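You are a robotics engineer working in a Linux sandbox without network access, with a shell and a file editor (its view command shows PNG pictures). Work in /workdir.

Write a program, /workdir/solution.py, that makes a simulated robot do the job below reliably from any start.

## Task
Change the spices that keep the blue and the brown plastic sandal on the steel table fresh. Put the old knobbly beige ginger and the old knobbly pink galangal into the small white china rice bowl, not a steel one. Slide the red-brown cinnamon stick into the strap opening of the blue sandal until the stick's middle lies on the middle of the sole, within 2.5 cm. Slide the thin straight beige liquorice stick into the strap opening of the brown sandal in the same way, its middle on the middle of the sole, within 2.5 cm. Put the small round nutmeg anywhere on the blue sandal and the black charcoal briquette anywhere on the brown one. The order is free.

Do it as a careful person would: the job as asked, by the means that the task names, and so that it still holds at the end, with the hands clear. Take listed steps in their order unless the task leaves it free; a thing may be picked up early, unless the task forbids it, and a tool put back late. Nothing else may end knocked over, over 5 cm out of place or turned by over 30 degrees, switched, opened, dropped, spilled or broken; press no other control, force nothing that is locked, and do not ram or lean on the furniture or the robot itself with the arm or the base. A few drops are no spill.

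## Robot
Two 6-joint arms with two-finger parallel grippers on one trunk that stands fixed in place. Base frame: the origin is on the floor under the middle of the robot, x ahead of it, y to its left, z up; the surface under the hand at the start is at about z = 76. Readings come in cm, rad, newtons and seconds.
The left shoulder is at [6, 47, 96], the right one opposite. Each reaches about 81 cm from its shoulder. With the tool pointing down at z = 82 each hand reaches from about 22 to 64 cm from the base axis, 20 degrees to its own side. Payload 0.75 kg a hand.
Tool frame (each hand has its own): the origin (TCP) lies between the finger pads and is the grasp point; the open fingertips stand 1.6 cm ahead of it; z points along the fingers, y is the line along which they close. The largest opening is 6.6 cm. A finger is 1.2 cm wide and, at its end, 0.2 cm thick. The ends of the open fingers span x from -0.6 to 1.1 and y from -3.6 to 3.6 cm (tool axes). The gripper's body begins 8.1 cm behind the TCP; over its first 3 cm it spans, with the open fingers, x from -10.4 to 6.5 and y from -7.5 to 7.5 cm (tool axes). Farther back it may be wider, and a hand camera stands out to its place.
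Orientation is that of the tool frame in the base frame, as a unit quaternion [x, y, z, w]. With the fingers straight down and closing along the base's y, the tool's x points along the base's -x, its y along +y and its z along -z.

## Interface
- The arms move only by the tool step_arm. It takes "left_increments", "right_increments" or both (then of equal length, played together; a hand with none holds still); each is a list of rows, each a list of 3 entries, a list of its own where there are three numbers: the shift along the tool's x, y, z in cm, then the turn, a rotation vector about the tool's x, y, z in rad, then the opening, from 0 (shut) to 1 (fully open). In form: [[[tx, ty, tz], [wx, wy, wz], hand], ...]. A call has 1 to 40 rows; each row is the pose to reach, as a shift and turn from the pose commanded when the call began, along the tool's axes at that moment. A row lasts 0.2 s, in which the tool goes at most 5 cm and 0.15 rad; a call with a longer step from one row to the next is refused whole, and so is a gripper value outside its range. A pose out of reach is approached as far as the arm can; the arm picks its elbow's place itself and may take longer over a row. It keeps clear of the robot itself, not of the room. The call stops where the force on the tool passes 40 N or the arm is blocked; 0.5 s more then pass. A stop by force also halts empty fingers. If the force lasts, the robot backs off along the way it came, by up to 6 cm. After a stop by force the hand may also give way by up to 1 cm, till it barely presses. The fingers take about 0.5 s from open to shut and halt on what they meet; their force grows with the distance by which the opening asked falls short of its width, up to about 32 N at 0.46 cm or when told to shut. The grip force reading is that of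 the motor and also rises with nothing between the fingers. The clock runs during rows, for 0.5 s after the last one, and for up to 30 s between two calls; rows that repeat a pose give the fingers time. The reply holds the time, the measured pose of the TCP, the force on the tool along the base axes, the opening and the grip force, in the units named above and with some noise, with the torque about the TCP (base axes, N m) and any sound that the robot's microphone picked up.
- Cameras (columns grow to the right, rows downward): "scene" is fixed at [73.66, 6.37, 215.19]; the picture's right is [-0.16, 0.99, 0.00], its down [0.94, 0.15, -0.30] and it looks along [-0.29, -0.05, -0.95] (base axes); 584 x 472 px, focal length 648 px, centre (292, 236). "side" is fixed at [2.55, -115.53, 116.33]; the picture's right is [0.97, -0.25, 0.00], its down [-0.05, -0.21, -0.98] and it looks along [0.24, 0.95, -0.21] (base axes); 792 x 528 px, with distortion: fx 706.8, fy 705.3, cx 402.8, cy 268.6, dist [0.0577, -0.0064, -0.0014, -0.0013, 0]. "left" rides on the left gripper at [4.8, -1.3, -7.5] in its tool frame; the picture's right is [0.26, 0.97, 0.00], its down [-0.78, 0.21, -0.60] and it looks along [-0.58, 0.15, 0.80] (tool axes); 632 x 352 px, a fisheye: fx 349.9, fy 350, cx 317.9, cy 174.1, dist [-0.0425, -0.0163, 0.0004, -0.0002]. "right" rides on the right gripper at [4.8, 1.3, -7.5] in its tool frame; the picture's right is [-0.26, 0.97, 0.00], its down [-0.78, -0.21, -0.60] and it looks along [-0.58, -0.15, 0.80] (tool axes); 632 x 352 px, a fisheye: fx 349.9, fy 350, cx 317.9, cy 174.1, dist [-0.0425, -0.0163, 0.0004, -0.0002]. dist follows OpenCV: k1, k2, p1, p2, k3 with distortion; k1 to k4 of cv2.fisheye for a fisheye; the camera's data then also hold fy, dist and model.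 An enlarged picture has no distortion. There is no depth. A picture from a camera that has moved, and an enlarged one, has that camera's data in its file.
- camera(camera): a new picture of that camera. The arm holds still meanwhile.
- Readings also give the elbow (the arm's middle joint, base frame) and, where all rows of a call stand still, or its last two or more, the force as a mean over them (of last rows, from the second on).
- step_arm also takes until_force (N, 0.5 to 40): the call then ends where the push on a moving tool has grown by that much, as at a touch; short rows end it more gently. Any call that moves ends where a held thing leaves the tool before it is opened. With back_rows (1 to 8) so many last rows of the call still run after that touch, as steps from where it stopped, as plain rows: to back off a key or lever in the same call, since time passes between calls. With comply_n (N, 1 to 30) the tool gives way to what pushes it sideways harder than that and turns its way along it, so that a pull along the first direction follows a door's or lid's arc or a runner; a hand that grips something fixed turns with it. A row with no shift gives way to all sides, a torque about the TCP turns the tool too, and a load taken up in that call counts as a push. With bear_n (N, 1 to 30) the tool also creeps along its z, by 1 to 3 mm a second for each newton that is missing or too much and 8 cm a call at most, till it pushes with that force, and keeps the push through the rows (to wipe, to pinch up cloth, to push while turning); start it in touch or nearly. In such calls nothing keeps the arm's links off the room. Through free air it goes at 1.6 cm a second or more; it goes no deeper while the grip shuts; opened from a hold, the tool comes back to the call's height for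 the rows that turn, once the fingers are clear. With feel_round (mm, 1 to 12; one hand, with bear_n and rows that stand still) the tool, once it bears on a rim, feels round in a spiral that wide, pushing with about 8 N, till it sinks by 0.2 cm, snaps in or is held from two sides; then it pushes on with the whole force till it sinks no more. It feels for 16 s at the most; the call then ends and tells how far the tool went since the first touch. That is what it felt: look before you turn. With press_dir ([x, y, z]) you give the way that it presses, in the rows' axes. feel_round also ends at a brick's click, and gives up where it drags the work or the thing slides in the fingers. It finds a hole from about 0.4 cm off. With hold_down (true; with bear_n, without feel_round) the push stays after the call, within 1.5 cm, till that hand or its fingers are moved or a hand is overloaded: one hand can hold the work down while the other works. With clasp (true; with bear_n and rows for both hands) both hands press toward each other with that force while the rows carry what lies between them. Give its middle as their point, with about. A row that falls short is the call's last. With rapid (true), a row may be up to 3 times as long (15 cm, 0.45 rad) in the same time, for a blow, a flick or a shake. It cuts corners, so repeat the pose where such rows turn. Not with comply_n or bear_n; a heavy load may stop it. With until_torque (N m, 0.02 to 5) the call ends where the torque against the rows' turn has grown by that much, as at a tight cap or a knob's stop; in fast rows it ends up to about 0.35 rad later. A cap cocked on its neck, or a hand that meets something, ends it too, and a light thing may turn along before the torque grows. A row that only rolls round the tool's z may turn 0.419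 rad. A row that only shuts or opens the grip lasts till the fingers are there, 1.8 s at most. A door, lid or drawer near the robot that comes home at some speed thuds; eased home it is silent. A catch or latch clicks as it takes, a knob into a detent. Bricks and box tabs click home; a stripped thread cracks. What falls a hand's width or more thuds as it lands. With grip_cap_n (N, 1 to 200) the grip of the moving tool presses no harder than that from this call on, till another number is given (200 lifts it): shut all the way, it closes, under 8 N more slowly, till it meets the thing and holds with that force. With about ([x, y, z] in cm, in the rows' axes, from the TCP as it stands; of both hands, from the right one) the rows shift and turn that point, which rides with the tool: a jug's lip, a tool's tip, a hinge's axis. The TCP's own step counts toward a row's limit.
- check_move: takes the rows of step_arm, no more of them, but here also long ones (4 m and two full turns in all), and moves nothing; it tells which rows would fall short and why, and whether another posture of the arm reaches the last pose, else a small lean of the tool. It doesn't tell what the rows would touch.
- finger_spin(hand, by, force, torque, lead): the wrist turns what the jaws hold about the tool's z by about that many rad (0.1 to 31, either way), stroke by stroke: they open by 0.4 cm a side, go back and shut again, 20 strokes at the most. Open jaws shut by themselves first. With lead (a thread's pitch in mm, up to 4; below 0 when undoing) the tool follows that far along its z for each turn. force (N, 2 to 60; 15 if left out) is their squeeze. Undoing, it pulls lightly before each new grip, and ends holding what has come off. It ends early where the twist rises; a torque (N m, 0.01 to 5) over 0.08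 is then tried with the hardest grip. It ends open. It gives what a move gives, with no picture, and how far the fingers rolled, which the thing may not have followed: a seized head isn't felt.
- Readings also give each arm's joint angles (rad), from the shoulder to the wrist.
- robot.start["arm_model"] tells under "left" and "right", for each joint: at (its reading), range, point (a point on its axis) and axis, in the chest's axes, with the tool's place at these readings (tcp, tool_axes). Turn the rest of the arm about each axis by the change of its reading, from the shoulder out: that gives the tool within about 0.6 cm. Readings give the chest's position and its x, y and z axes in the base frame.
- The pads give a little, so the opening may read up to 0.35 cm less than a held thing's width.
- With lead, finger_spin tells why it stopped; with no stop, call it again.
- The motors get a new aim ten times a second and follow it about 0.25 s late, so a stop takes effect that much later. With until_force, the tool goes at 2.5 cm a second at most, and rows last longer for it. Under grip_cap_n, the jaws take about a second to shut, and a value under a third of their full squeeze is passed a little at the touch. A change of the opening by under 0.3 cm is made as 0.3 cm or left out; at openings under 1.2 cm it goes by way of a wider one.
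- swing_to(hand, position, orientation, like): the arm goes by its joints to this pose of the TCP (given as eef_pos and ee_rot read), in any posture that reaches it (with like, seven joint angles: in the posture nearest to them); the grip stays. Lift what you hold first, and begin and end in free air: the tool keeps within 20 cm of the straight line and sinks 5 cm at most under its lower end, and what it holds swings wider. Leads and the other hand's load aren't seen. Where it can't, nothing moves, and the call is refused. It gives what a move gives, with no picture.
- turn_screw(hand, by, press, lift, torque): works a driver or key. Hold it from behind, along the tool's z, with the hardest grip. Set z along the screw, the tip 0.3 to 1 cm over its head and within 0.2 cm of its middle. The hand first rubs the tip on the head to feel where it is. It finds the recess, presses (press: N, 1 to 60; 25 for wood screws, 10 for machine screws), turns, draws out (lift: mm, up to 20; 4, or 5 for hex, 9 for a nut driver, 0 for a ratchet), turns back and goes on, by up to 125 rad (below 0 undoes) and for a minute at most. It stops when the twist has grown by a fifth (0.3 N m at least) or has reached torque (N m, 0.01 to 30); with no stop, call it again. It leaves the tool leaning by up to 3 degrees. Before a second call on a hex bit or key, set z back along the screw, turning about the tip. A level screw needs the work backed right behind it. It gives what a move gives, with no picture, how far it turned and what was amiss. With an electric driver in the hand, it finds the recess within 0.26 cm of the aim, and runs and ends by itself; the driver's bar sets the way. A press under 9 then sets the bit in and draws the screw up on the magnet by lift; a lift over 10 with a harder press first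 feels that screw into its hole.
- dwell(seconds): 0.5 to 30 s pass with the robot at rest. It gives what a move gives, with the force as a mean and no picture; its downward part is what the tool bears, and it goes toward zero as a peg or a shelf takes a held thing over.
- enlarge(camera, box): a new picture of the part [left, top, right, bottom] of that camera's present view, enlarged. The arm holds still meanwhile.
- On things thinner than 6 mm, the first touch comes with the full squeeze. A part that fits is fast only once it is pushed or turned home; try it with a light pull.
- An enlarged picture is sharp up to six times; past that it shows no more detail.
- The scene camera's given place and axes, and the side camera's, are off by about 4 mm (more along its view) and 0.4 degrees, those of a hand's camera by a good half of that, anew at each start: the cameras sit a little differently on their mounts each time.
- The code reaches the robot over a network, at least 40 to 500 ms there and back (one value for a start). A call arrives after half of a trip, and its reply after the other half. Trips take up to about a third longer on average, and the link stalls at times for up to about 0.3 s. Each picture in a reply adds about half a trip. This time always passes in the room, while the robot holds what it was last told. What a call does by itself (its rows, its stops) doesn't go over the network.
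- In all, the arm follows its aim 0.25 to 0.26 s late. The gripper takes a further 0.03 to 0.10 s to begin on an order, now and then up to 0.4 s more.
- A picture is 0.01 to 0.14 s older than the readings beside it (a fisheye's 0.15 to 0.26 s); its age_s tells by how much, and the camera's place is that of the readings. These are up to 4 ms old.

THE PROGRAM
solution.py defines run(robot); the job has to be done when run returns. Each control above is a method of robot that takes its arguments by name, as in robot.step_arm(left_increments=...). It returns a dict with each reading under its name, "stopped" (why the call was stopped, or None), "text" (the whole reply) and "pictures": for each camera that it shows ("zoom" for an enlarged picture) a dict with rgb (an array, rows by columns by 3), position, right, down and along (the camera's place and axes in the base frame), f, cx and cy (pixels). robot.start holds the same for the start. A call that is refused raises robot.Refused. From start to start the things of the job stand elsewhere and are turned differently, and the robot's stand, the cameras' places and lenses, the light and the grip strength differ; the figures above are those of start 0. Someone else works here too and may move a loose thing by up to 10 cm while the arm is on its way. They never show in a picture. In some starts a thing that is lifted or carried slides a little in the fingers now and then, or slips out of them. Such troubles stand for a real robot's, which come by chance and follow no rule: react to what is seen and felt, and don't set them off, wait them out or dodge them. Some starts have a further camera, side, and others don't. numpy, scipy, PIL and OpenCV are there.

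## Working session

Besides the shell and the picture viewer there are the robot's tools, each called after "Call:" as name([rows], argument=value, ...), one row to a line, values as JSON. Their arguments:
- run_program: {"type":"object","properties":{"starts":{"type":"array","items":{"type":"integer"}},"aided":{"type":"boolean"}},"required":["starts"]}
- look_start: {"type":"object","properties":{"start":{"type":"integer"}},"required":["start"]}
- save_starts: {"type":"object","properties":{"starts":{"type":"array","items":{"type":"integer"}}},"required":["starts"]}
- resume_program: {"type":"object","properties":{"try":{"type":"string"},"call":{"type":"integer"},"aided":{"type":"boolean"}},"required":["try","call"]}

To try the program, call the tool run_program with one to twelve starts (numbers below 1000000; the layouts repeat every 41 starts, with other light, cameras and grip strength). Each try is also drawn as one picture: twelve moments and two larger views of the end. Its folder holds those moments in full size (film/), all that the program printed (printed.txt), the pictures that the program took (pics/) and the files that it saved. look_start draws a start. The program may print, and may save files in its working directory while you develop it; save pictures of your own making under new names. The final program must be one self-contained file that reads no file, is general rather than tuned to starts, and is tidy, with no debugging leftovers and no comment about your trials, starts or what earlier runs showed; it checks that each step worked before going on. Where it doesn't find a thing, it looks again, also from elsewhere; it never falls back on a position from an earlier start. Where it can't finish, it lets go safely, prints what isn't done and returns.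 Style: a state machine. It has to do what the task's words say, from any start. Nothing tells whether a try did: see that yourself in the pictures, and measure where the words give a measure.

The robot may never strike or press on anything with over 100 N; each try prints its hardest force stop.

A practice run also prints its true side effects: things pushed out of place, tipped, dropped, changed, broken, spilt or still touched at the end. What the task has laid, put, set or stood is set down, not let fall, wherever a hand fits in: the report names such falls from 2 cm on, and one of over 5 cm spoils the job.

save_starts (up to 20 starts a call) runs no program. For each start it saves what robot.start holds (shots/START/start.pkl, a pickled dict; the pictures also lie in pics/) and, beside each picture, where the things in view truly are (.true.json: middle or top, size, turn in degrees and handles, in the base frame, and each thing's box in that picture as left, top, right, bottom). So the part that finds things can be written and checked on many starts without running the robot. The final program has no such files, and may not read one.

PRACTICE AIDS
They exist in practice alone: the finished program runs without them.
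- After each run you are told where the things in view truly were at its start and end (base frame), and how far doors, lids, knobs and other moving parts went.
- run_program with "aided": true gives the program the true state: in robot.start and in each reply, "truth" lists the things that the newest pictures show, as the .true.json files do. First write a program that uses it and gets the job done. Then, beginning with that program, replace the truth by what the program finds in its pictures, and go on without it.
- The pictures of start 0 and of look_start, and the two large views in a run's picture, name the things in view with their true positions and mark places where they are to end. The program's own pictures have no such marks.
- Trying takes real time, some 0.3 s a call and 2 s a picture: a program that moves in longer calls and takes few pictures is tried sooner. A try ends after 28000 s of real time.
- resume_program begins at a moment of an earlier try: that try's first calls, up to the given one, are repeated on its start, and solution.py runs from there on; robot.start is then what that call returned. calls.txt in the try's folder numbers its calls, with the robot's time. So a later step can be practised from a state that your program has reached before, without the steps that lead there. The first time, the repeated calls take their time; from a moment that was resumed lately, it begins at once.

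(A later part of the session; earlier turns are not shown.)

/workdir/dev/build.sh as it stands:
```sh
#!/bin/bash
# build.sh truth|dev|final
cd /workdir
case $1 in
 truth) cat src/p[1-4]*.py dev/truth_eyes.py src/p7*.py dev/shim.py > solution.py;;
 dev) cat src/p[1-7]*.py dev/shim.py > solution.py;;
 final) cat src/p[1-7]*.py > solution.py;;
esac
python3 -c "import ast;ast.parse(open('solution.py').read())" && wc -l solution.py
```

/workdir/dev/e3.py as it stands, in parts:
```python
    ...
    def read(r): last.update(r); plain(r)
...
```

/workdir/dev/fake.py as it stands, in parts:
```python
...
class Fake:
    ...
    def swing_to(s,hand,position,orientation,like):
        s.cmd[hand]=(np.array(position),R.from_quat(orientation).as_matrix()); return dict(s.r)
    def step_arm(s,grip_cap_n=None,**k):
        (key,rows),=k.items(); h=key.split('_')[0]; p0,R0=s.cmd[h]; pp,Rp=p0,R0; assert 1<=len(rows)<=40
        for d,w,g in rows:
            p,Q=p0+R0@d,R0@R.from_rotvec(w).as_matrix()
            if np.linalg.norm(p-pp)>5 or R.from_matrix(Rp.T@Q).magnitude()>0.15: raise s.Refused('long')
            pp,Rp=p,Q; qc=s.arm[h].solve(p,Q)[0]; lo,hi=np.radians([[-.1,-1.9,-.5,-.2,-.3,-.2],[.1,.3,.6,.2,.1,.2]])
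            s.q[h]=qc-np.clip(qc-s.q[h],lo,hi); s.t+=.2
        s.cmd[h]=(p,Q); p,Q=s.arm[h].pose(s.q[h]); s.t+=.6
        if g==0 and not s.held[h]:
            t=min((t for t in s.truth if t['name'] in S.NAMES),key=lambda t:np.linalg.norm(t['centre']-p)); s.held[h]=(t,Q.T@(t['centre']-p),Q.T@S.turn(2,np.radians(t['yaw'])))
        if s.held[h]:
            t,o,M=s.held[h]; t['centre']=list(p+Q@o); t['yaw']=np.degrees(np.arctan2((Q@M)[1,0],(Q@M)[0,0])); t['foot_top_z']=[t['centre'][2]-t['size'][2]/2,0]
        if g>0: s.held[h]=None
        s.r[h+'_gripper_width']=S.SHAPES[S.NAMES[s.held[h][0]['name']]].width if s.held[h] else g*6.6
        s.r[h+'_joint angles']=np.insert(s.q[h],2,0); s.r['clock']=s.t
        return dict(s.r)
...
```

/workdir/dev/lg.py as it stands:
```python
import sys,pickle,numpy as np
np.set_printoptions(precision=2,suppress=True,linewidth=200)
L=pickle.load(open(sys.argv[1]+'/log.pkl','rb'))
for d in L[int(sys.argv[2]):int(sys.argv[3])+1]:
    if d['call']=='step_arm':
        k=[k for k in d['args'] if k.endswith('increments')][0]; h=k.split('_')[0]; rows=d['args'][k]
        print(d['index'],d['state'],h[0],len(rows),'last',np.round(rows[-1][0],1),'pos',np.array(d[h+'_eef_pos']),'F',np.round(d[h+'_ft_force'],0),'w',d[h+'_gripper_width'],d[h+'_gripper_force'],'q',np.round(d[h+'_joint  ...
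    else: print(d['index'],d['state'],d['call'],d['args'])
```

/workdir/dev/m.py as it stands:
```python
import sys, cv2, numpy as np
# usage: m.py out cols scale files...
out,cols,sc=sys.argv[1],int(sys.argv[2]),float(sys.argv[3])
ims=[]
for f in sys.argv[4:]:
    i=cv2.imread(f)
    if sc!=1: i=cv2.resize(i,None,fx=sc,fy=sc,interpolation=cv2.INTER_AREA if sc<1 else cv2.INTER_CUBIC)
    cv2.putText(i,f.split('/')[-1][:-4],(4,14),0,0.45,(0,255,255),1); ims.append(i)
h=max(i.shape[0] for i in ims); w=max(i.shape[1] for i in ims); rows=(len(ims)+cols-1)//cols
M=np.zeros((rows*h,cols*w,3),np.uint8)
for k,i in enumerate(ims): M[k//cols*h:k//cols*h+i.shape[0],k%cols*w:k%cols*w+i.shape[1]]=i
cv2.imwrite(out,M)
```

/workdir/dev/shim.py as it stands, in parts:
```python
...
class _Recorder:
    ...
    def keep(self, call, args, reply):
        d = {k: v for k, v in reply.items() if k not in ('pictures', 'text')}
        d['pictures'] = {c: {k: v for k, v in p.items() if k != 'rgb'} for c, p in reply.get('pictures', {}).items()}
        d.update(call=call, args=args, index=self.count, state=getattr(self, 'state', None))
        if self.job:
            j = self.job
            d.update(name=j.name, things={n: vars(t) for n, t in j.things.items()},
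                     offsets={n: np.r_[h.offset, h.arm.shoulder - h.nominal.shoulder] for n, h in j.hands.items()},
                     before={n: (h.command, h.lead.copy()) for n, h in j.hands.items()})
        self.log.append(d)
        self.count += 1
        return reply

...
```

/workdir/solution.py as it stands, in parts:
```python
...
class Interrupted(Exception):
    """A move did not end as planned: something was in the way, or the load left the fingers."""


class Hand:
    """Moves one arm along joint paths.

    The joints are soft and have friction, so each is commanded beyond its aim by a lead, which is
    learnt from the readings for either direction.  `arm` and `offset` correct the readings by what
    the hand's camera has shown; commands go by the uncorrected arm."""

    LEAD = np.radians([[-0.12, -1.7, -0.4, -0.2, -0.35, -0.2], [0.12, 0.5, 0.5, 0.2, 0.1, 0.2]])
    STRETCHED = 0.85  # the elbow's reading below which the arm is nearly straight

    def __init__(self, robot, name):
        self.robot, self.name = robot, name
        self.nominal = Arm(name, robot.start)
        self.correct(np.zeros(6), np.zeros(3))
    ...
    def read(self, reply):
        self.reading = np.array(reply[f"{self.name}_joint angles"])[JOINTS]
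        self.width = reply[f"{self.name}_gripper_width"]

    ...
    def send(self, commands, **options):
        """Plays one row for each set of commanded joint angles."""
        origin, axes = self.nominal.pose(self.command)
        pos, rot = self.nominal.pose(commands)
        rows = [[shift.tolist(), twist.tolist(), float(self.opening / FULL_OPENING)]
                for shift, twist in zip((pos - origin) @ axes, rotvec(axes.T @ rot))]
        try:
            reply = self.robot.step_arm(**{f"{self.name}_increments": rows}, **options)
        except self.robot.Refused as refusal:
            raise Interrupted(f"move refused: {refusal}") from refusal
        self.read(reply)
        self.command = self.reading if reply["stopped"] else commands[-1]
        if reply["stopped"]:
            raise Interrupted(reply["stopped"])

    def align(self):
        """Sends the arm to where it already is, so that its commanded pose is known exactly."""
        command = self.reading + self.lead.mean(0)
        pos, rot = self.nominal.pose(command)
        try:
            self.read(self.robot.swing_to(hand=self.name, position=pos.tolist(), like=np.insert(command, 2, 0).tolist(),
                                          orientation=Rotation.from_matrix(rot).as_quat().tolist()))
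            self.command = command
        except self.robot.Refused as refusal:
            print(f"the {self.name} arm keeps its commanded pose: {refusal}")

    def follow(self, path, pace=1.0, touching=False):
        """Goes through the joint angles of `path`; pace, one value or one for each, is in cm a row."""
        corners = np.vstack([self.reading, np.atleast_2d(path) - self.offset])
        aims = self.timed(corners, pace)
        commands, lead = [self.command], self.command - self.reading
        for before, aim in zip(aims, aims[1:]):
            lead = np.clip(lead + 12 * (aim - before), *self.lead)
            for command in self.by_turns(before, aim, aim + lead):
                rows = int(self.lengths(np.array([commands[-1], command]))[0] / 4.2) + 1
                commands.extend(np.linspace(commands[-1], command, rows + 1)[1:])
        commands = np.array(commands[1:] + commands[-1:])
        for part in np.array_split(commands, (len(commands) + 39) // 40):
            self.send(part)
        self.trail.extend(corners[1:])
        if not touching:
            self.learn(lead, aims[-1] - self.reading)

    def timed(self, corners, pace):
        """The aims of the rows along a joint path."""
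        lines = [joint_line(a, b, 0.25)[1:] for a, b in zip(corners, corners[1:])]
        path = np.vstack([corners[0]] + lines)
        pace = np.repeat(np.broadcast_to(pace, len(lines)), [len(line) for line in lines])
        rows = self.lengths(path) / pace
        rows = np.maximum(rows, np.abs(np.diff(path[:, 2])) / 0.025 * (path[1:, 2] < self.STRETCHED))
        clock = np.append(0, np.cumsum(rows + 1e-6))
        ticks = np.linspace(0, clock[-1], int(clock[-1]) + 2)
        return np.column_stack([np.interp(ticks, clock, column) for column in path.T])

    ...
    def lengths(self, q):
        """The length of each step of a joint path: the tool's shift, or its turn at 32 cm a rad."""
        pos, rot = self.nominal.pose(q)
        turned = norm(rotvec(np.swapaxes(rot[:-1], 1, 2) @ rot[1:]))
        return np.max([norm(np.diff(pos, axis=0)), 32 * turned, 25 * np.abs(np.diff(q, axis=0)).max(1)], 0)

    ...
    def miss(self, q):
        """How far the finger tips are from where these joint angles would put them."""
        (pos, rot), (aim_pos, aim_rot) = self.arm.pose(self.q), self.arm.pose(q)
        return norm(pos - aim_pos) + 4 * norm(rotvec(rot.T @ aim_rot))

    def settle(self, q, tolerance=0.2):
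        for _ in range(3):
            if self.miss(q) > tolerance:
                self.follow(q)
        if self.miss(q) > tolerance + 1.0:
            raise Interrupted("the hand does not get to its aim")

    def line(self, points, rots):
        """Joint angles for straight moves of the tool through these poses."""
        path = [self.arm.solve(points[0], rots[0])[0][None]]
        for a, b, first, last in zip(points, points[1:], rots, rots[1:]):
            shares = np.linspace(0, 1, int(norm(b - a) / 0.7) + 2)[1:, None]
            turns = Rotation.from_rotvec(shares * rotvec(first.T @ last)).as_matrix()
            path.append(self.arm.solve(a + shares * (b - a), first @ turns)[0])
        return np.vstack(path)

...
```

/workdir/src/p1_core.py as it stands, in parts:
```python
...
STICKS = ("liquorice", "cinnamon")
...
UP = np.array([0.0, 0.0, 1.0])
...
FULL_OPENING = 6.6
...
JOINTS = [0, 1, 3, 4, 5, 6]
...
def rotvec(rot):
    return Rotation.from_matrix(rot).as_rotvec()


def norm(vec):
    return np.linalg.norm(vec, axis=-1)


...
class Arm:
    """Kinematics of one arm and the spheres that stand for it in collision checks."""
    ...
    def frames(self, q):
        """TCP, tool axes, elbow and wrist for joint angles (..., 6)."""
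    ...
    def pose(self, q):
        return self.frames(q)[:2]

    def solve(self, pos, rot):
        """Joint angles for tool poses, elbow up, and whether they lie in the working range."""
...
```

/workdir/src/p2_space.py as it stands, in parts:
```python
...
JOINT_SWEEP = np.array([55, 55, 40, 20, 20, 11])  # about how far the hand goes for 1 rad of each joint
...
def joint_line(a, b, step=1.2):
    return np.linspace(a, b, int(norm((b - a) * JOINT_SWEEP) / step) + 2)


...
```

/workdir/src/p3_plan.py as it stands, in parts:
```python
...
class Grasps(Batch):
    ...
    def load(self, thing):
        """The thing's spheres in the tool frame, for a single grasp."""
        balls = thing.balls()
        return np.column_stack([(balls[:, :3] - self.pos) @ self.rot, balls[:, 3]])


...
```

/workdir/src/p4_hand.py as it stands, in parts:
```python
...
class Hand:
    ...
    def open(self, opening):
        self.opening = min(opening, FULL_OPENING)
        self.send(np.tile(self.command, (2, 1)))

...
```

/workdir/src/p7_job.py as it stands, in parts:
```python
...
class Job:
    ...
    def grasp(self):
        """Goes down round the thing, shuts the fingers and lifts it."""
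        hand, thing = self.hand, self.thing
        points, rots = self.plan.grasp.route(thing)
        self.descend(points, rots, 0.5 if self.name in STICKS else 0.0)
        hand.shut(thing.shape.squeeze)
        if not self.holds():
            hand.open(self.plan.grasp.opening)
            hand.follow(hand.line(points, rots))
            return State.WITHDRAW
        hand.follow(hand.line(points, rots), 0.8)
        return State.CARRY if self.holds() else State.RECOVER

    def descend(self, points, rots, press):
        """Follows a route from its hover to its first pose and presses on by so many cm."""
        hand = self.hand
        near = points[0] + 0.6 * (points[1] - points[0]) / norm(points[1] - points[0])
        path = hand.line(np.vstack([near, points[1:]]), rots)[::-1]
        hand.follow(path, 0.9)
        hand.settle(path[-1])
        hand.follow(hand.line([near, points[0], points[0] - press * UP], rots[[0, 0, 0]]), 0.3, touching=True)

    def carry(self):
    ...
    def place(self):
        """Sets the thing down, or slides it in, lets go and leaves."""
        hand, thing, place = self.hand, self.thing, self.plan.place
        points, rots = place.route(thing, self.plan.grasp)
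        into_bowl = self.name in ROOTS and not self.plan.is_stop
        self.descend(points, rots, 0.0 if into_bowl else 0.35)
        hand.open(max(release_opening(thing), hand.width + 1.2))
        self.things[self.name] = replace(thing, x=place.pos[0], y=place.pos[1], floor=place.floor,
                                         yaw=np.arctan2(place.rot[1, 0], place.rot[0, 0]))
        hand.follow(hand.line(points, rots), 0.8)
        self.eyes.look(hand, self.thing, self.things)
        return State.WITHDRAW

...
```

Call:
run_program(starts=[20])

```text
start 20: the program ran to its end; ended at 173 s after 74 calls; force stops 21, the hardest at 40 N; side effects: none; picture: runs/007_start20/film.png
truly, at the start (base frame, cm): ginger piece middle [51.7, -20.0, 78.8], turned -171.0 degrees; green-flowered rice bowl middle [44.1, 14.3, 78.8], turned 152.0 degrees; galangal piece middle [52.5, -2.1, 78.9], turned 173.0 degrees; cinnamon piece middle [46.6, -38.8, 76.5], turned -180.0 degrees; plastic sandal middle [58.8, -18.9, 79.0], turned 9.0 degrees; liquorice piece middle [38.0, -10.0, 76.5], turned 180.0 degrees; plastic sandal middle [59.7, -2.6, 79.0], turned -7.0 degrees; nutmeg middle [36.0, -19.5, 76.9], turned 32.0 degrees; charcoal briquette middle [62.9, 8.8, 80.5], turned 58.0 degrees; sugar cane press wheel middle [66.4, 15.0, 103.4], turned to 0.0 degrees (shut 0.0, open 360.0); ice shaver spiked plate middle [63.4, -44.0, 106.5], turned to 0.0 degrees (shut 0.0, open 360.0); ice shaver clamp middle [63.4, -44.0, 119.4], slid to 0.0 (shut 0.0, open 8.5); glass mug middle [56.6, 28.0, 82.2], turned -180.0 degrees; sugar cane press lower roller middle [66.4, 28.0, 96.8], turned to -0.0 degrees (shut 0.0, open 360.0); sugar cane press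 upper roller middle [66.4, 28.0, 105.5], turned to 0.0 degrees (shut 0.0, open 360.0); ice shaver wheel middle [63.4, -57.4, 116.0], turned to 0.0 degrees (shut 0.0, open 360.0)
truly, at the end (base frame, cm): ginger piece middle [51.7, -20.0, 78.8], turned -171.0 degrees; green-flowered rice bowl middle [44.1, 14.3, 78.8], turned 152.0 degrees; galangal piece middle [52.5, -2.1, 78.9], turned 173.0 degrees; cinnamon piece middle [46.6, -38.8, 76.5], turned -180.0 degrees; plastic sandal middle [58.8, -18.9, 79.0], turned 9.0 degrees; liquorice piece middle [38.0, -10.0, 76.5], turned 180.0 degrees; plastic sandal middle [59.7, -2.6, 79.0], turned -7.0 degrees; nutmeg middle [36.0, -19.5, 76.9], turned 32.0 degrees; charcoal briquette middle [62.9, 8.8, 80.5], turned 58.0 degrees; ice shaver spiked plate middle [63.4, -44.0, 106.5], turned to 0.0 degrees (shut 0.0, open 360.0); ice shaver clamp middle [63.4, -44.0, 119.4], slid to 0.0 (shut 0.0, open 8.5); green-flowered soup bowl middle [61.9, -44.0, 81.1], turned 90.0 degrees; ice shaver wheel middle [63.4, -57.4, 116.0], turned to 0.0 degrees (shut 0.0, open 360.0)
truly, parts that move: sugar cane press wheel turns from 0 (shut) to 360 (open) degrees: 0 at the start, 0 to 0 on the way, 0 at the end; ice shaver spiked plate turns from 0 (shut) to 360 (open) degrees: 0 at the start, 0 to 0 on the way, 0 at the end; ice shaver clamp slides from 0 (shut) to 85 (open) mm: 0 at the start, 0 to 0 on the way, 0 at the end; sugar cane press lower roller turns from 0 (shut) to 360 (open) degrees: -0 at the start, -0 to -0 on the way, -0 at the end; sugar cane press upper roller turns from 0 (shut) to 360 (open) degrees: 0 at the start, 0 to 0 on the way, 0 at the end; ice shaver wheel turns from 0 (shut) to 360 (open) degrees: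 0 at the start, 0 to 0 on the way, 0 at the end
swing [-0.1  -3.08 -0.96 -0.5 ] [-0.22 -2.97 -0.85 -0.1 ] [-0.1  -2.97 -0.79 -0.5 ] wait [-0.1  -2.85 -0.56 -0.5 ]
swing [ 0.16 -0.24  0.16  0.1 ] [ 0.16 -0.41  0.1  -0.41] [ 0.16 -0.3   0.27 -0.24] wait [ 0.1  -0.41  0.22 -0.24]
rate 0.008 [([], 38, [-0.39, -1.14]), ([0.4, 0.39, 0.41, 0.41], 30, [0.0, 0.0])]
rate 0.02 [([], 38, [-0.16, -1.31]), ([0.41, 0.39, 0.43, 0.45], 20, [0.0, 0.0])]
rate 0.05 [([], 39, [0.64, -2.91]), ([0.46, 0.5, 0.53], 31, [-2.51, 0.37])]
rate 0.1 [([], 38, [-0.39, -0.85]), ([0.45, 0.53], 30, [-2.86, 0.88])]
turns 0.015 -0.6 [([], 34), ([], 24), ([0.36, 0.38], 11), ([], 13)]
turns 0.015 -1.3 [([], 29), ([], 8), ([0.39, 0.38, 0.38], 33), ([], 26)]
turns 0.04 -0.6 [([], 11), ([], 3), ([0.37, 0.38], 7), ([], 14)]
turns 0.04 -1.3 [([], 27), ([], 22), ([0.37], 19), ([], 8)]
```

```bash
cd /workdir && cat > /tmp/h.py <<'E'
exec(open('/tmp/g.py').read().split("if __name__")[0])
import glob
for j in (1,2,4,3,5,0):
  out=[]
  for st in (3,4,5,7,10,13,20):
    L=pickle.load(open(f'/workdir/runs/006_start{st}/log.pkl','rb')); X=[]
    for h in('left','right'):
        a=Arm(h,L[0]); ok=True; prev=None
        for d,n in zip(L[1:],L[2:]):
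            if d['call']=='swing_to' and d['args']['hand']==h: ok=True
            if d['call']=='step_arm' and h+'_increments' in d['args']:
                q=np.array(d[h+'_joint angles'])[JOINTS]
                if d['stopped']: ok=False
                rows=d['args'][h+'_increments']
                if ok and len(rows)>6 and q[2]>0.87 and d['state'] in('APPROACH','CARRY','WITHDRAW','CALIBRATE'):
                    p0,R0=a.pose(d['before'][h][0]); c=np.array([a.solve(p0+R0@r[0],R0@Rotation.from_rotvec(r[1]).as_matrix())[0] for r in rows[-6:]])
                    dc=np.diff(c[:,j])[:-1]
                    if (dc>0.002).all() or (dc<-0.002).all():
                        p,R,e,w=a.frames(q); rad=(w-a.shoulder)*(1,1,0); rad/=norm(rad); xs=np.array([(e-a.shoulder)@rad,(w-e)@rad,(p-w)@rad])
                        g={1:xs@(1,.75,.2)/40,2:xs@(0,1,.25)/30,4:xs[2]/20}.get(j,0)
                        X.append((np.sign(dc[0]),g,np.degrees(c[-1,j]-q[j])))
    X=np.array(X); out.append(X)
    if j in(1,2):
        A=np.c_[X[:,1],X[:,0]*X[:,1]]; c=np.linalg.lstsq(A,X[:,2],rcond=None)[0]; print('   ',st,len(X),c,(X[:,2]-A@c).std().round(2),end='')
  X=np.vstack(out); A=np.c_[np.ones(len(X)),X[:,1],X[:,0],X[:,0]*X[:,1]]; c=np.linalg.lstsq(A,X[:,2],rcond=None)[0]
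  print('\njoint',j,len(X),c,(X[:,2]-A@c).std().round(2),X[:,1].min().round(2),X[:,1].max().round(2))
E
python3 /tmp/h.py
```

```text
    3 30 [-1.53  1.25] 0.29    4 32 [-1.55  1.27] 0.18    5 42 [-1.64  1.33] 0.3    7 31 [-1.55  1.17] 0.26    10 31 [-1.49  1.25] 0.22    13 33 [-1.44  1.27] 0.29    20 27 [-1.7  1.5] 0.27
joint 1 226 [-0.02 -1.42  0.32  0.86] 0.24 0.25 1.29
    3 26 [-0.42  0.58] 0.24    4 27 [-0.33  0.37] 0.3    5 34 [-0.35  0.38] 0.4    7 27 [-0.3   0.45] 0.26    10 23 [-0.49  0.52] 0.26    13 23 [-0.58  0.43] 0.37    20 20 [-0.5   0.56] 0.32
joint 2 180 [ 0.37 -0.79  0.46 -0.  ] 0.33 0.73 1.08

joint 4 209 [0.   0.05 0.21 0.17] 0.25 -0.51 0.66

joint 3 142 [-0.07  0.    0.2   0.  ] 0.22 0.0 0.0

joint 5 171 [0.02 0.   0.22 0.  ] 0.32 0.0 0.0

joint 0 156 [-0.01  0.    0.16  0.  ] 0.28 0.0 0.0
```

```bash
cd /workdir && for s in 7 10 13; do grep -n "None cinn" runs/006_start$s/states.txt; done; n=$(grep "GRASP->None cinn" runs/006_start7/states.txt | cut -d' ' -f1); python3 dev/lg.py runs/006_start7 $((n-7)) $n | cut -c1-150;  n=$(grep "GRASP->None cinn" runs/006_start10/states.txt | cut -d' ' -f1); python3 dev/lg.py runs/006_start10 $((n-3)) $n | cut -c1-150; grep "cinnamon" runs/006_start10/states.txt | grep "CHOOSE->\|APPROACH->" | tail -7;  grep "galangal" runs/006_start5/states.txt | grep -v "SURVEY\|AIM" | cut -c1-90 | head -22
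```

```text
55:155 t344 cpu0.0 GRASP->None cinnamon r [ 34.6 -35.7  77.6] w1.86
65:189 t463 cpu0.0 GRASP->None cinnamon r [ 33.7 -21.   78. ] w3.82
57:182 t455 cpu0.0 GRASP->None cinnamon r [ 34.9 -30.1  77.7] w2.35
71:214 t508 cpu0.0 GRASP->None cinnamon r [ 35.1 -30.9  77.7] w1.97
148 SURVEY enlarge {'camera': 'scene', 'box': [74, 297, 289, 472]}
149 SURVEY enlarge {'camera': 'scene', 'box': [281, 131, 496, 305]}
150 SURVEY enlarge {'camera': 'scene', 'box': [281, 297, 496, 472]}
151 APPROACH r 14 last [ 2.2 13.1 20.2] pos [ 34.76 -34.6   83.56] F [4. 0. 5.] w 4.19 0.0 q [ 0.41  0.14  2.22 -0.    0.78  0.41] 
152 AIM camera {'camera': 'right'}
153 GRASP r 8 last [0.2 0.  5.4] pos [ 34.68 -34.53  78.3 ] F [ 4. -0.  6.] w 4.19 0.0 q [ 0.41  0.29  2.25 -0.    0.6   0.41] 
154 GRASP r 6 last [ 0.  -0.1  1.2] pos [ 34.64 -34.53  77.69] F [-1.  1. 33.] w 4.26 1.6 q [0.41 0.31 2.26 0.01 0.57 0.4 ] 
155 GRASP r 4 last [0. 0. 0.] pos [ 34.6  -35.69  77.62] F [3. 1. 8.] w 1.86 1.7 q [ 0.38  0.3   2.26 -0.02  0.58  0.39] stopped in row 4 (right hand)
186 AIM camera {'camera': 'right'}
187 GRASP r 8 last [ 0.3 -0.1  5.6] pos [ 33.5  -20.84  78.37] F [-3. -1.  3.] w 4.2 0.1 q [ 0.9   0.37  2.17 -0.63  0.46  1.43] 
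188 GRASP r 6 last [0.2 0.1 1. ] pos [ 33.63 -20.83  77.95] F [-11.  -7.  26.] w 4.34 3.9 q [ 0.9   0.38  2.17 -0.68  0.44  1.49] 
189 GRASP r 4 last [0. 0. 0.] pos [ 33.68 -21.    77.96] F [ 1.  3. -2.] w 3.82 2.5 q [ 0.9   0.38  2.18 -0.7   0.45  1.5 ] stopped in row 1 (right ha
185 t456 cpu0.0 APPROACH->AIM cinnamon r [ 32.1 -20.8  83.8] w4.20
197 t469 cpu0.1 CHOOSE->APPROACH cinnamon r [ 23.9 -43.  103.4] w5.28 cost 0.5 stop False
198 t474 cpu0.0 APPROACH->AIM cinnamon r [ 32.1 -20.7  83.3] w4.22
213 t495 cpu0.1 CHOOSE->APPROACH cinnamon r [ 23.9 -43.1 103.3] w3.00 cost 0.5 stop False
214 t500 cpu0.0 APPROACH->AIM cinnamon r [ 32.1 -20.8  83.6] w4.20
227 t519 cpu0.0 CHOOSE->APPROACH cinnamon r [ 23.9 -43.  103.2] w3.00 cost 0.5 stop False
228 t524 cpu0.0 APPROACH->AIM cinnamon r [ 32.2 -20.7  83.6] w4.20
19 t31 cpu2.3 CHOOSE->APPROACH galangal l [ 24.1  42.9 103.3] w6.60 cost 13.6 stop False
31 t66 cpu0.0 GRASP->WITHDRAW galangal l [57.7 21.6 84.7] w6.44
39 t83 cpu2.4 CHOOSE->APPROACH galangal l [ 23.6  43.  103.6] w6.44 cost 12.7 stop False
50 t110 cpu0.0 GRASP->WITHDRAW galangal l [56.8 22.  80.4] w5.56
58 t121 cpu2.3 CHOOSE->APPROACH galangal l [ 23.9  43.1 103.6] w5.56 cost 12.0 stop True
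70 t154 cpu0.0 GRASP->WITHDRAW galangal l [58.6 23.3 83. ] w6.27
77 t162 cpu1.9 CHOOSE->CHOOSE galangal l [ 23.8  43.1 103.7] w6.27
```

```bash
cd /workdir && python3 dev/lg.py runs/006_start10 199 207 | cut -c1-150; python3 dev/lg.py runs/006_start10 215 221 | cut -c1-150; python3 dev/lg.py runs/006_start5 24 31 | cut -c1-150; python3 dev/m.py view/a.png 2 0.8 runs/006_start10/pics/199_right.png runs/006_start5/pics/0{2[0-9],4[0-9],6[0-9]}_left.png 2>&1 | tail -1; ls runs/006_start5/pics | grep "left.png" | head -8
```

```text
199 AIM camera {'camera': 'right'}
200 GRASP r 8 last [ 0.2 -0.1  5.2] pos [ 33.46 -20.99  78.37] F [1. 4. 5.] w 4.22 0.2 q [ 0.9   0.36  2.18 -0.65  0.45  1.44] 
201 GRASP r 2 last [-0.4  0.6 -0.1] pos [ 33.54 -20.94  78.29] F [ -6. -11.   4.] w 4.22 0.1 q [ 0.9   0.37  2.17 -0.65  0.46  1.44] 
202 GRASP r 2 last [-0.3  0.3 -0.4] pos [ 33.57 -20.72  78.39] F [-5. -9. -1.] w 4.22 0.1 q [ 0.9   0.37  2.17 -0.63  0.46  1.43] 
203 GRASP r 6 last [ 1.  -0.6  1.5] pos [ 33.62 -20.72  77.95] F [-7. -4. 24.] w 4.36 3.4 q [ 0.9   0.38  2.17 -0.68  0.44  1.49] 
204 GRASP r 4 last [0. 0. 0.] pos [ 33.64 -21.19  77.9 ] F [-11. -10.  31.] w 3.3 10.6 q [ 0.9   0.38  2.18 -0.68  0.45  1.48] 
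205 GRASP r 10 last [-0.9  0.1 -6.7] pos [ 31.87 -20.84  82.86] F [ 9.  9. -7.] w 0.0 21.4 q [ 0.94  0.22  2.18 -0.51  0.59  1.32] 
206 RECOVER r 2 last [0. 0. 0.] pos [ 31.86 -20.86  82.86] F [ 1.  3. -0.] w 3.0 0.1 q [ 0.94  0.22  2.18 -0.51  0.59  1.32] 
207 WITHDRAW r 15 last [  1.3 -22.2 -21.5] pos [ 23.84 -43.04 103.29] F [10.  4.  4.] w 3.0 0.0 q [ 0.22 -0.6   2.2  -0.    1.53  1.27] 
215 AIM camera {'camera': 'right'}
216 GRASP r 8 last [ 0.3 -0.1  5.4] pos [ 33.54 -20.77  78.33] F [-1. -1.  3.] w 4.2 0.1 q [ 0.9   0.37  2.17 -0.64  0.46  1.45] 
217 GRASP r 6 last [0.2 0.2 0.9] pos [ 33.75 -20.65  77.94] F [-13.  -7.  25.] w 4.32 3.6 q [ 0.9   0.38  2.17 -0.68  0.44  1.49] 
218 GRASP r 4 last [0. 0. 0.] pos [ 33.78 -21.22  77.92] F [-13. -11.  29.] w 3.04 9.4 q [ 0.89  0.38  2.18 -0.68  0.45  1.48] 
219 GRASP r 10 last [-0.7  0.1 -6.8] pos [ 32.01 -20.94  82.95] F [ 8.  9. -8.] w 0.0 21.9 q [ 0.93  0.22  2.18 -0.5   0.6   1.31] 
220 RECOVER r 2 last [0. 0. 0.] pos [ 32.   -20.95  82.95] F [0. 2. 0.] w 3.0 0.1 q [ 0.93  0.22  2.18 -0.5   0.6   1.31] 
221 WITHDRAW r 15 last [  1.4 -22.1 -21.5] pos [ 23.93 -42.93 103.23] F [9. 3. 4.] w 3.0 0.0 q [ 0.23 -0.6   2.2  -0.    1.52  1.27] 
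24 AIM camera {'camera': 'left'}
25 GRASP l 11 last [-0.9 -0.8  6.8] pos [58.97 23.47 80.8 ] F [-6.  3.  4.] w 6.6 0.0 q [ 0.6   1.01  0.86 -0.56  1.32 -1.24] 
26 GRASP l 2 last [-0.2 -0.2  0.3] pos [58.96 23.53 80.61] F [-2.  1.  4.] w 6.6 0.2 q [ 0.6   1.01  0.87 -0.56  1.32 -1.24] 
27 GRASP l 2 last [-0.2 -0.1  0.1] pos [58.83 23.63 80.24] F [ 3. -3.  3.] w 6.6 0.0 q [ 0.6   1.01  0.88 -0.56  1.31 -1.24] 
28 GRASP l 4 last [-0.3  0.1  0.4] pos [58.8  23.41 80.  ] F [-3.  3.  4.] w 6.6 0.1 q [ 0.6   1.02  0.88 -0.56  1.3  -1.22] 
29 GRASP l 4 last [0. 0. 0.] pos [58.65 23.48 79.61] F [-11.   9.   3.] w 0.0 18.8 q [ 0.6   1.02  0.88 -0.56  1.3  -1.23] 
30 GRASP l 2 last [0. 0. 0.] pos [58.62 23.44 79.57] F [-13.   9.   3.] w 6.44 0.0 q [ 0.6   1.02  0.88 -0.56  1.3  -1.23] 
31 GRASP l 8 last [ 1.8  0.8 -7.6] pos [57.64 21.63 84.66] F [-1.  0. -8.] w 6.44 0.1 q [ 0.64  0.96  0.82 -0.55  1.42 -1.25] 

000_left.png
012_left.png
015_left.png
030_left.png
054_left.png
080_left.png
101_left.png
111_left.png
```

```bash
cd /workdir && cat > src/p4_hand.py <<'E'


# ------------------------------------------------------------------------------------------------
# Moving a hand
# ------------------------------------------------------------------------------------------------

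class Interrupted(Exception):
    """A move did not end as planned: something was in the way, or the load left the fingers."""


class Hand:
    """Moves one arm along joint paths.

    The joints are soft and have friction, so each is commanded beyond its aim by a lead, which is
    learnt from the readings for either direction.  `arm` and `offset` correct the readings by what
    the hand's camera has shown; commands go by the uncorrected arm."""

    LEAD = np.radians([[-0.15, -2.6, -0.88, -0.2, -0.3, -0.22], [0.15, -0.24, 0.05, 0.2, 0.15, 0.22]])
    STRETCHED = 0.82  # the elbow's reading below which the arm is nearly straight

    def __init__(self, robot, name):
        self.robot, self.name = robot, name
        self.nominal = Arm(name, robot.start)
        self.correct(np.zeros(6), np.zeros(3))
        self.read(robot.start)
        self.command, self.learnt = self.reading, np.zeros((2, 6))
        self.opening = FULL_OPENING
        self.trail = [self.reading]

    def corrected_arm(self, offset, shift):
        arm = copy.copy(self.nominal)
        arm.shoulder, arm.low, arm.high = arm.shoulder + shift, arm.low + offset, arm.high + offset
        return arm

    def correct(self, offset, shift):
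        self.offset, self.arm = offset, self.corrected_arm(offset, shift)

    def read(self, reply):
        self.reading = np.array(reply[f"{self.name}_joint angles"])[JOINTS]
        self.width = reply[f"{self.name}_gripper_width"]

    @property
    def q(self):
        return self.reading + self.offset

    @property
    def pose(self):
        return self.arm.pose(self.q)

    def leads(self, reading):
        """The leads at which each joint begins to turn backward and forward; the shoulder's grow with its load."""
        pos, _, elbow, wrist = self.nominal.frames(reading)
        lever = norm((0.25 * elbow + 0.55 * wrist + 0.2 * pos - self.nominal.shoulder)[:2])
        return np.sort(self.LEAD * (1, 0.12 + lever / 45.5, 1, 1, 1, 1) + self.learnt, axis=0)

    def send(self, commands, **options):
        """Plays one row for each set of commanded joint angles."""
        origin, axes = self.nominal.pose(self.command)
        pos, rot = self.nominal.pose(commands)
        rows = [[shift.tolist(), twist.tolist(), float(self.opening / FULL_OPENING)]
                for shift, twist in zip((pos - origin) @ axes, rotvec(axes.T @ rot))]
        try:
            reply = self.robot.step_arm(**{f"{self.name}_increments": rows}, **options)
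        except self.robot.Refused as refusal:
            raise Interrupted(f"move refused: {refusal}") from refusal
        self.read(reply)
        self.command = self.reading if reply["stopped"] else commands[-1]
        if reply["stopped"]:
            raise Interrupted(reply["stopped"])

    def align(self):
        """Sends the arm to where it already is, so that its commanded pose is known exactly."""
        command = self.reading + self.leads(self.reading).mean(0)
        pos, rot = self.nominal.pose(command)
        try:
            self.read(self.robot.swing_to(hand=self.name, position=pos.tolist(), like=np.insert(command, 2, 0).tolist(),
                                          orientation=Rotation.from_matrix(rot).as_quat().tolist()))
            self.command = command
        except self.robot.Refused as refusal:
            print(f"the {self.name} arm keeps its commanded pose: {refusal}")

    def follow(self, path, pace=1.0, touching=False):
        """Goes through the joint angles of `path`; pace, one value or one for each, is in cm a row."""
        corners = np.vstack([self.reading, np.atleast_2d(path) - self.offset])
        aims = self.timed(corners, pace)
        commands = [self.command]
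        for command in self.commands(aims):
            rows = int(self.lengths(np.array([commands[-1], command]))[0] / 4.2) + 1
            commands.extend(np.linspace(commands[-1], command, rows + 1)[1:])
        commands = np.array(commands[1:] + commands[-1:])
        try:
            for part in np.array_split(commands, (len(commands) + 39) // 40):
                self.send(part)
        finally:
            self.trail.extend(aims[:np.argmin(norm((aims - self.reading) * JOINT_SWEEP)) + 1])
        if not touching:
            moved = aims[-1] - aims[-3:][0]
            share = np.where([moved < 0, moved > 0], 0.7, 0.25) * (np.abs(moved) > 0.003)
            self.learnt = np.clip(self.learnt + share * (aims[-1] - self.reading), -0.015, 0.015)

    def timed(self, corners, pace):
        """The aims of the rows along a joint path."""
        lines = [joint_line(a, b, 0.25)[1:] for a, b in zip(corners, corners[1:])]
        path = np.vstack([corners[0]] + lines)
        pace = np.repeat(np.broadcast_to(pace, len(lines)), [len(line) for line in lines])
        rows = self.lengths(path) / pace
        rows = np.maximum(rows, np.abs(np.diff(path[:, 2])) / 0.025 * (path[1:, 2] < self.STRETCHED))
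        clock = np.append(0, np.cumsum(rows + 1e-6))
        ticks = np.linspace(0, clock[-1], int(clock[-1]) + 2)
        return np.column_stack([np.interp(ticks, clock, column) for column in path.T])

    def commands(self, aims):
        """Yields the aims with their leads.

        Near full stretch the friction of shoulder and elbow, pulling against each other, reads as a
        force that stops the arm.  There both lean the same way and take turns: first up, then down."""
        lead, leaning = np.clip(self.command - self.reading, *self.leads(self.reading)), None
        for before, aim in zip(aims, aims[1:]):
            leads = self.leads(aim)
            lead = np.clip(lead + 12 * (aim - before), *leads)
            if aim[2] > self.STRETCHED:
                yield aim + lead
                continue
            for side, sign, reached in ((0, -1, np.minimum(before, aim)), (1, 1, aim)):
                if np.any(sign * (aim - before)[1:3] > 0):
                    lead[1:3] = leads[side, 1:3]
                    command = aim + lead
                    command[1:3] += (reached - aim)[1:3]
                    yield from [command] * (1 if leaning == side else 3)
                    leaning = side

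    def lengths(self, q):
        """The length of each step of a joint path: the tool's shift, or its turn at 32 cm a rad."""
        pos, rot = self.nominal.pose(q)
        turned = norm(rotvec(np.swapaxes(rot[:-1], 1, 2) @ rot[1:]))
        return np.max([norm(np.diff(pos, axis=0)), 32 * turned, 25 * np.abs(np.diff(q, axis=0)).max(1)], 0)

    def miss(self, q):
        """How far the finger tips are from where these joint angles would put them."""
        (pos, rot), (aim_pos, aim_rot) = self.pose, self.arm.pose(q)
        return norm(pos - aim_pos) + 4 * norm(rotvec(rot.T @ aim_rot))

    def settle(self, q, tolerance=0.25):
        for _ in range(3):
            if self.miss(q) > tolerance:
                self.follow(q)
        if self.miss(q) > tolerance + 1.0:
            raise Interrupted("the hand does not get to its aim")

    def line(self, points, rots):
        """Joint angles for straight moves of the tool through these poses."""
        path = [self.arm.solve(points[0], rots[0])[0][None]]
        for a, b, first, last in zip(points, points[1:], rots, rots[1:]):
            shares = np.linspace(0, 1, int(norm(b - a) / 0.7) + 2)[1:, None]
            turns = Rotation.from_rotvec(shares * rotvec(first.T @ last)).as_matrix()
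            path.append(self.arm.solve(a + shares * (b - a), first @ turns)[0])
        return np.vstack(path)

    def touch_down(self, pos, rot, beyond):
        """Sinks to a pose and up to `beyond` cm further in small steps; at a touch it stops and eases off."""
        for count, height in enumerate(np.arange(0.25, -beyond - 0.01, -0.25)):
            before = self.pose[0][2]
            self.follow(self.arm.solve(pos + height * UP, rot)[0], 0.3, touching=True)
            now = self.pose[0][2]
            if now - pos[2] - height > 0.4 or (count and before - now < 0.1 and now - pos[2] - height > 0.12):
                self.follow(self.arm.solve(self.pose[0] + 0.08 * UP, self.pose[1])[0], touching=True)
                return True
        return False

    def open(self, opening):
        self.opening = min(opening, FULL_OPENING)
        self.send(np.tile(self.command, (2, 1)))

    def shut(self, force):
        self.opening = 0.0
        self.send(np.tile(self.command, (4, 1)), grip_cap_n=force)
E
python3 - <<'E'
p='/workdir/src/p7_job.py'; s=open(p).read()
s=s.replace("        hand.follow(hand.line([near, points[0], points[0] - press * UP], rots[[0, 0, 0]]), 0.3, touching=True)\n","        hand.touch_down(points[0], rots[0], press)\n")
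s=s.replace("0.5 if self.name in STICKS else 0.0","0.75 if self.name in STICKS else 0.0").replace("0.0 if into_bowl else 0.35","0.0 if into_bowl else 0.75")
open(p,'w').write(s)
p='/workdir/dev/shim.py'; s=open(p).read()
s=s.replace("(h.command, h.lead.copy())","(h.command, h.learnt.copy())")
open(p,'w').write(s)
p='/workdir/dev/fake.py'; s=open(p).read()
s=s.replace("[[-.1,-1.9,-.5,-.2,-.3,-.2],[.1,.3,.6,.2,.1,.2]]","[[-.1,-2.5,-.9,-.2,-.3,-.2],[.1,-.3,.1,.2,.1,.2]]")
open(p,'w').write(s)
E
dev/build.sh truth; python3 dev/fake.py 20; tail -1 /tmp/fk/states.txt
```

```text
1318 solution.py
all six things are in place
179 t328 cpu0.0 CHOOSE->FINISHED charcoal l [ 24.2  43.  102.4] w5.00
```

Call:
run_program(starts=[10,20,22], aided=true)

```text
start 10: the program ran to its end; ended at 971 s after 339 calls; force stops 11, the hardest at 40 N; side effects: liquorice piece1 was dropped, not set down; picture: runs/008_start10/film.png
truly, at the start (base frame, cm): ginger piece middle [52.3, -8.4, 78.8], turned -171.0 degrees; green-flowered rice bowl middle [37.0, 27.9, 78.8], turned 97.0 degrees; galangal piece middle [57.2, 8.9, 78.9], turned -116.0 degrees; cinnamon piece middle [36.5, -20.6, 76.5], turned -180.0 degrees; plastic sandal middle [59.4, -7.3, 79.0], turned 9.0 degrees; liquorice piece middle [29.8, -4.4, 76.5], turned 180.0 degrees; plastic sandal middle [60.1, 15.5, 79.0], turned 64.0 degrees; nutmeg middle [28.3, -9.0, 76.9], turned -138.0 degrees; charcoal briquette middle [40.8, 13.1, 80.5], turned -169.0 degrees; ice shaver spiked plate middle [58.4, -29.0, 106.5], turned to 0.0 degrees (shut 0.0, open 360.0); green-flowered soup bowl middle [56.9, -29.0, 81.1], turned 90.0 degrees; ice shaver clamp middle [58.4, -29.0, 119.4], slid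 to 0.0 (shut 0.0, open 8.5); sugar cane press wheel middle [61.4, 30.0, 103.4], turned to 0.0 degrees (shut 0.0, open 360.0); ice shaver wheel middle [58.4, -42.4, 116.0], turned to 0.0 degrees (shut 0.0, open 360.0); sugar cane press upper roller middle [61.4, 43.0, 105.5], turned to 0.0 degrees (shut 0.0, open 360.0); sugar cane press lower roller middle [61.4, 43.0, 96.8], turned to -0.0 degrees (shut 0.0, open 360.0)
truly, at the end (base frame, cm): ginger piece middle [35.6, 27.6, 79.6], turned -81.0 degrees; green-flowered rice bowl middle [37.0, 27.9, 78.8], turned 98.0 degrees; galangal piece middle [37.2, 28.3, 77.6], turned -10.0 degrees; cinnamon piece middle [59.2, -7.6, 78.3], turned -173.0 degrees; plastic sandal middle [59.5, -7.3, 79.0], turned 9.0 degrees; liquorice piece middle [31.9, -7.8, 76.5], turned 149.0 degrees; plastic sandal middle [60.1, 15.5, 79.0], turned 64.0 degrees; nutmeg middle [50.9, -8.6, 78.7], turned 176.0 degrees; charcoal briquette middle [56.2, 8.6, 82.3], turned -44.0 degrees; glass mug middle [51.6, 43.0, 82.2], turned -180.0 degrees; ice shaver wheel middle [58.4, -42.4, 116.0], turned to 0.0 degrees (shut 0.0, open 360.0); ice shaver spiked plate middle [58.4, -29.0, 106.5], turned to 0.0 degrees (shut 0.0, open 360.0); sugar cane press lower roller middle [61.4, 43.0, 96.8], turned to -0.0 degrees (shut 0.0, open 360.0); coconut half middle [49.4, -57.0, 78.5], turned 90.0 degrees; sugar cane press wheel middle [61.4, 30.0, 103.4], turned to 0.0 degrees (shut 0.0, open 360.0); ice shaver clamp middle [58.4, -29.0, 119.4], slid to 0.0 (shut 0.0, open 8.5)
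truly, parts that move: ice shaver spiked plate turns from 0 (shut) to 360 (open) degrees: 0 at the start, 0 to 0 on the way, 0 at the end; ice shaver clamp slides from 0 (shut) to 85 (open) mm: 0 at the start, 0 to 0 on the way, 0 at the end; sugar cane press wheel turns from 0 (shut) to 360 (open) degrees: 0 at the start, 0 to 0 on the way, 0 at the end; ice shaver wheel turns from 0 (shut) to 360 (open) degrees: 0 at the start, 0 to 0 on the way, 0 at the end; sugar cane press upper roller turns from 0 (shut) to 360 (open) degrees: 0 at the start, 0 to 0 on the way, 0 at the end; sugar cane press lower roller turns from 0 (shut) to 360 (open) degrees: -0 at the start, -0 to -0 on the way, -0 at the end
withdraw interrupted: stopped in row 16 (left hand): the force on the tool passed its limit at 40 N (the readings are from after the stop); the commanded pose is now the measured one
carry interrupted: stopped in row 23 (left hand): the force on the tool passed its limit at 40 N (the readings are from after the stop); the commanded pose is now the measured one
withdraw interrupted: stopped in row 3 (left hand): the force on the tool passed its limit at 40 N (the readings are from after the stop); the commanded pose is now the measured one
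withdraw interrupted: stopped in row 24 (left hand): the force on the tool passed its limit at 40 N (the readings are from after the stop); the commanded pose is now the measured one
grasp interrupted: stopped in row 1 (left hand): the force on the tool passed its limit at 40 N (the readings are from after the stop); the commanded pose is now the measured one
grasp interrupted: stopped in row 17 (left hand): the force on the tool passed its limit at 40 N (the readings are from after the stop); the commanded pose is now the measured one
approach interrupted: stopped in row 4 (left hand): the force on the tool passed its limit at 40 N (the readings are from after the stop); the commanded pose is now the measured one
withdraw interrupted: stopped in row 5 (left hand): the force on the tool passed its limit at 40 N (the readings are from after the stop); the commanded pose is now the measured one
withdraw interrupted: stopped in row 3 (left hand): the force on the tool passed its limit at 40 N (the readings are from after the stop); the commanded pose is now the measured one
grasp interrupted: stopped in row 22 (left hand): the force on the tool passed its limit at 40 N (the readings are from after the stop); the commanded pose is now the measured one
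grasp interrupted: stopped in row 17 (left hand): the force on the tool passed its limit at 40 N (the readings are from after the stop); the commanded pose is now the measured one
not done: liquorice

start 20: the program ran to its end; ended at 469 s after 211 calls; force stops 1, the hardest at 40 N; side effects: none; picture: runs/008_start20/film.png
truly, at the start (base frame, cm): ginger piece middle [51.7, -20.0, 78.8], turned -171.0 degrees; green-flowered rice bowl middle [44.1, 14.3, 78.8], turned 152.0 degrees; galangal piece middle [52.5, -2.1, 78.9], turned 173.0 degrees; cinnamon piece middle [46.6, -38.8, 76.5], turned -180.0 degrees; plastic sandal middle [58.8, -18.9, 79.0], turned 9.0 degrees; liquorice piece middle [38.0, -10.0, 76.5], turned 180.0 degrees; plastic sandal middle [59.7, -2.6, 79.0], turned -7.0 degrees; nutmeg middle [36.0, -19.5, 76.9], turned 32.0 degrees; charcoal briquette middle [62.9, 8.8, 80.5], turned 58.0 degrees; sugar cane press wheel middle [66.4, 15.0, 103.4], turned to 0.0 degrees (shut 0.0, open 360.0); ice shaver spiked plate middle [63.4, -44.0, 106.5], turned to 0.0 degrees (shut 0.0, open 360.0); ice shaver clamp middle [63.4, -44.0, 119.4], slid to 0.0 (shut 0.0, open 8.5); glass mug middle [56.6, 28.0, 82.2], turned -180.0 degrees; sugar cane press lower roller middle [66.4, 28.0, 96.8], turned to -0.0 degrees (shut 0.0, open 360.0); sugar cane press upper roller middle [66.4, 28.0, 105.5], turned to 0.0 degrees (shut 0.0, open 360.0); ice shaver wheel middle [63.4, -57.4, 116.0], turned to 0.0 degrees (shut 0.0, open 360.0)
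truly, at the end (base frame, cm): ginger piece middle [44.9, 14.6, 79.7], turned -114.0 degrees; green-flowered rice bowl middle [44.1, 14.3, 78.8], turned 152.0 degrees; galangal piece middle [43.8, 14.2, 77.7], turned 154.0 degrees; cinnamon piece middle [58.9, -19.2, 78.3], turned -169.0 degrees; plastic sandal middle [58.8, -19.2, 79.0], turned 10.0 degrees; liquorice piece middle [60.3, -2.0, 78.3], turned 178.0 degrees; plastic sandal middle [59.8, -2.6, 79.0], turned -7.0 degrees; nutmeg middle [50.9, -20.5, 78.7], turned 1.0 degrees; charcoal briquette middle [51.4, -2.7, 82.3], turned 54.0 degrees; ice shaver spiked plate middle [63.4, -44.0, 106.5], turned to 0.0 degrees (shut 0.0, open 360.0); ice shaver clamp middle [63.4, -44.0, 119.4], slid to 0.0 (shut 0.0, open 8.5); glass mug middle [56.6, 28.0, 82.2], turned -180.0 degrees; ice shaver wheel middle [63.4, -57.4, 116.0], turned to 0.0 degrees (shut 0.0, open 360.0); green-flowered soup bowl middle [61.9, -44.0, 81.1], turned 90.0 degrees
truly, parts that move: sugar cane press wheel turns from 0 (shut) to 360 (open) degrees: 0 at the start, 0 to 0 on the way, 0 at the end; ice shaver spiked plate turns from 0 (shut) to 360 (open) degrees: 0 at the start, 0 to 0 on the way, 0 at the end; ice shaver clamp slides from 0 (shut) to 85 (open) mm: 0 at the start, 0 to 0 on the way, 0 at the end; sugar cane press lower roller turns from 0 (shut) to 360 (open) degrees: -0 at the start, -0 to -0 on the way, -0 at the end; sugar cane press upper roller turns from 0 (shut) to 360 (open) degrees: 0 at the start, 0 to 0 on the way, 0 at the end; ice shaver wheel turns from 0 (shut) to 360 (open) degrees: 0 at the start, 0 to 0 on the way, 0 at the end
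grasp interrupted: stopped in row 2 (left hand): the force on the tool passed its limit at 40 N (the readings are from after the stop); the commanded pose is now the measured one
all six things are in place

start 22: the program ran to its end; ended at 396 s after 189 calls; force stops 0; side effects: none; picture: runs/008_start22/film.png
truly, at the start (base frame, cm): ginger piece middle [44.0, -3.0, 78.8], turned 180.0 degrees; green-flowered rice bowl middle [33.7, 39.2, 78.8], turned 43.0 degrees; galangal piece middle [44.0, 13.7, 78.9], turned 180.0 degrees; cinnamon piece middle [42.4, -27.1, 76.5], turned -180.0 degrees; plastic sandal middle [51.3, -3.0, 79.0], turned 0.0 degrees; liquorice piece middle [34.9, 4.2, 76.5], turned 180.0 degrees; plastic sandal middle [51.3, 14.0, 79.0], turned 0.0 degrees; nutmeg middle [32.0, -1.5, 76.9], turned -143.0 degrees; charcoal briquette middle [58.7, 28.9, 80.5], turned -48.0 degrees; sugar cane press wheel middle [61.4, 30.0, 103.4], turned to 0.0 degrees (shut 0.0, open 360.0); ice shaver spiked plate middle [58.4, -29.0, 106.5], turned to 0.0 degrees (shut 0.0, open 360.0); sugar cane press upper roller middle [61.4, 43.0, 105.5], turned to 0.0 degrees (shut 0.0, open 360.0); sugar cane press lower roller middle [61.4, 43.0, 96.8], turned to -0.0 degrees (shut 0.0, open 360.0); glass mug middle [51.6, 43.0, 82.2], turned -180.0 degrees; green-flowered soup bowl middle [56.9, -29.0, 81.1], turned 90.0 degrees; ice shaver clamp middle [58.4, -29.0, 119.4], slid to 0.0 (shut 0.0, open 8.5)
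truly, at the end (base frame, cm): ginger piece middle [32.2, 38.4, 79.4], turned -74.0 degrees; green-flowered rice bowl middle [33.7, 39.2, 78.8], turned 43.0 degrees; galangal piece middle [34.1, 39.0, 77.7], turned -138.0 degrees; cinnamon piece middle [51.2, -3.0, 78.3], turned 179.0 degrees; plastic sandal middle [51.2, -3.3, 79.0], turned 1.0 degrees; liquorice piece middle [51.2, 13.6, 78.3], turned 3.0 degrees; plastic sandal middle [51.2, 14.0, 79.0], turned 0.0 degrees; nutmeg middle [42.8, -3.4, 78.7], turned -47.0 degrees; charcoal briquette middle [42.6, 13.5, 82.3], turned -80.0 degrees; glass mug middle [51.6, 43.0, 82.2], turned -180.0 degrees; ice shaver wheel middle [58.4, -42.4, 116.0], turned to 0.0 degrees (shut 0.0, open 360.0); ice shaver spiked plate middle [58.4, -29.0, 106.5], turned to 0.0 degrees (shut 0.0, open 360.0); sugar cane press upper roller middle [61.4, 43.0, 105.5], turned to 0.0 degrees (shut 0.0, open 360.0); sugar cane press lower roller middle [61.4, 43.0, 96.8], turned to -0.0 degrees (shut 0.0, open 360.0); coconut half middle [49.4, -57.0, 78.5], turned 90.0 degrees; sugar cane press wheel middle [61.4, 30.0, 103.4], turned to 0.0 degrees (shut 0.0, open 360.0)
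truly, parts that move: sugar cane press wheel turns from 0 (shut) to 360 (open) degrees: 0 at the start, 0 to 0 on the way, 0 at the end; ice shaver spiked plate turns from 0 (shut) to 360 (open) degrees: 0 at the start, 0 to 0 on the way, 0 at the end; sugar cane press upper roller turns from 0 (shut) to 360 (open) degrees: 0 at the start, 0 to 0 on the way, 0 at the end; sugar cane press lower roller turns from 0 (shut) to 360 (open) degrees: -0 at the start, -0 to -0 on the way, -0 at the end; ice shaver clamp slides from 0 (shut) to 85 (open) mm: 0 at the start, 0 to 0 on the way, 0 at the end; ice shaver wheel turns from 0 (shut) to 360 (open) degrees: 0 at the start, 0 to 0 on the way, 0 at the end
all six things are in place
```

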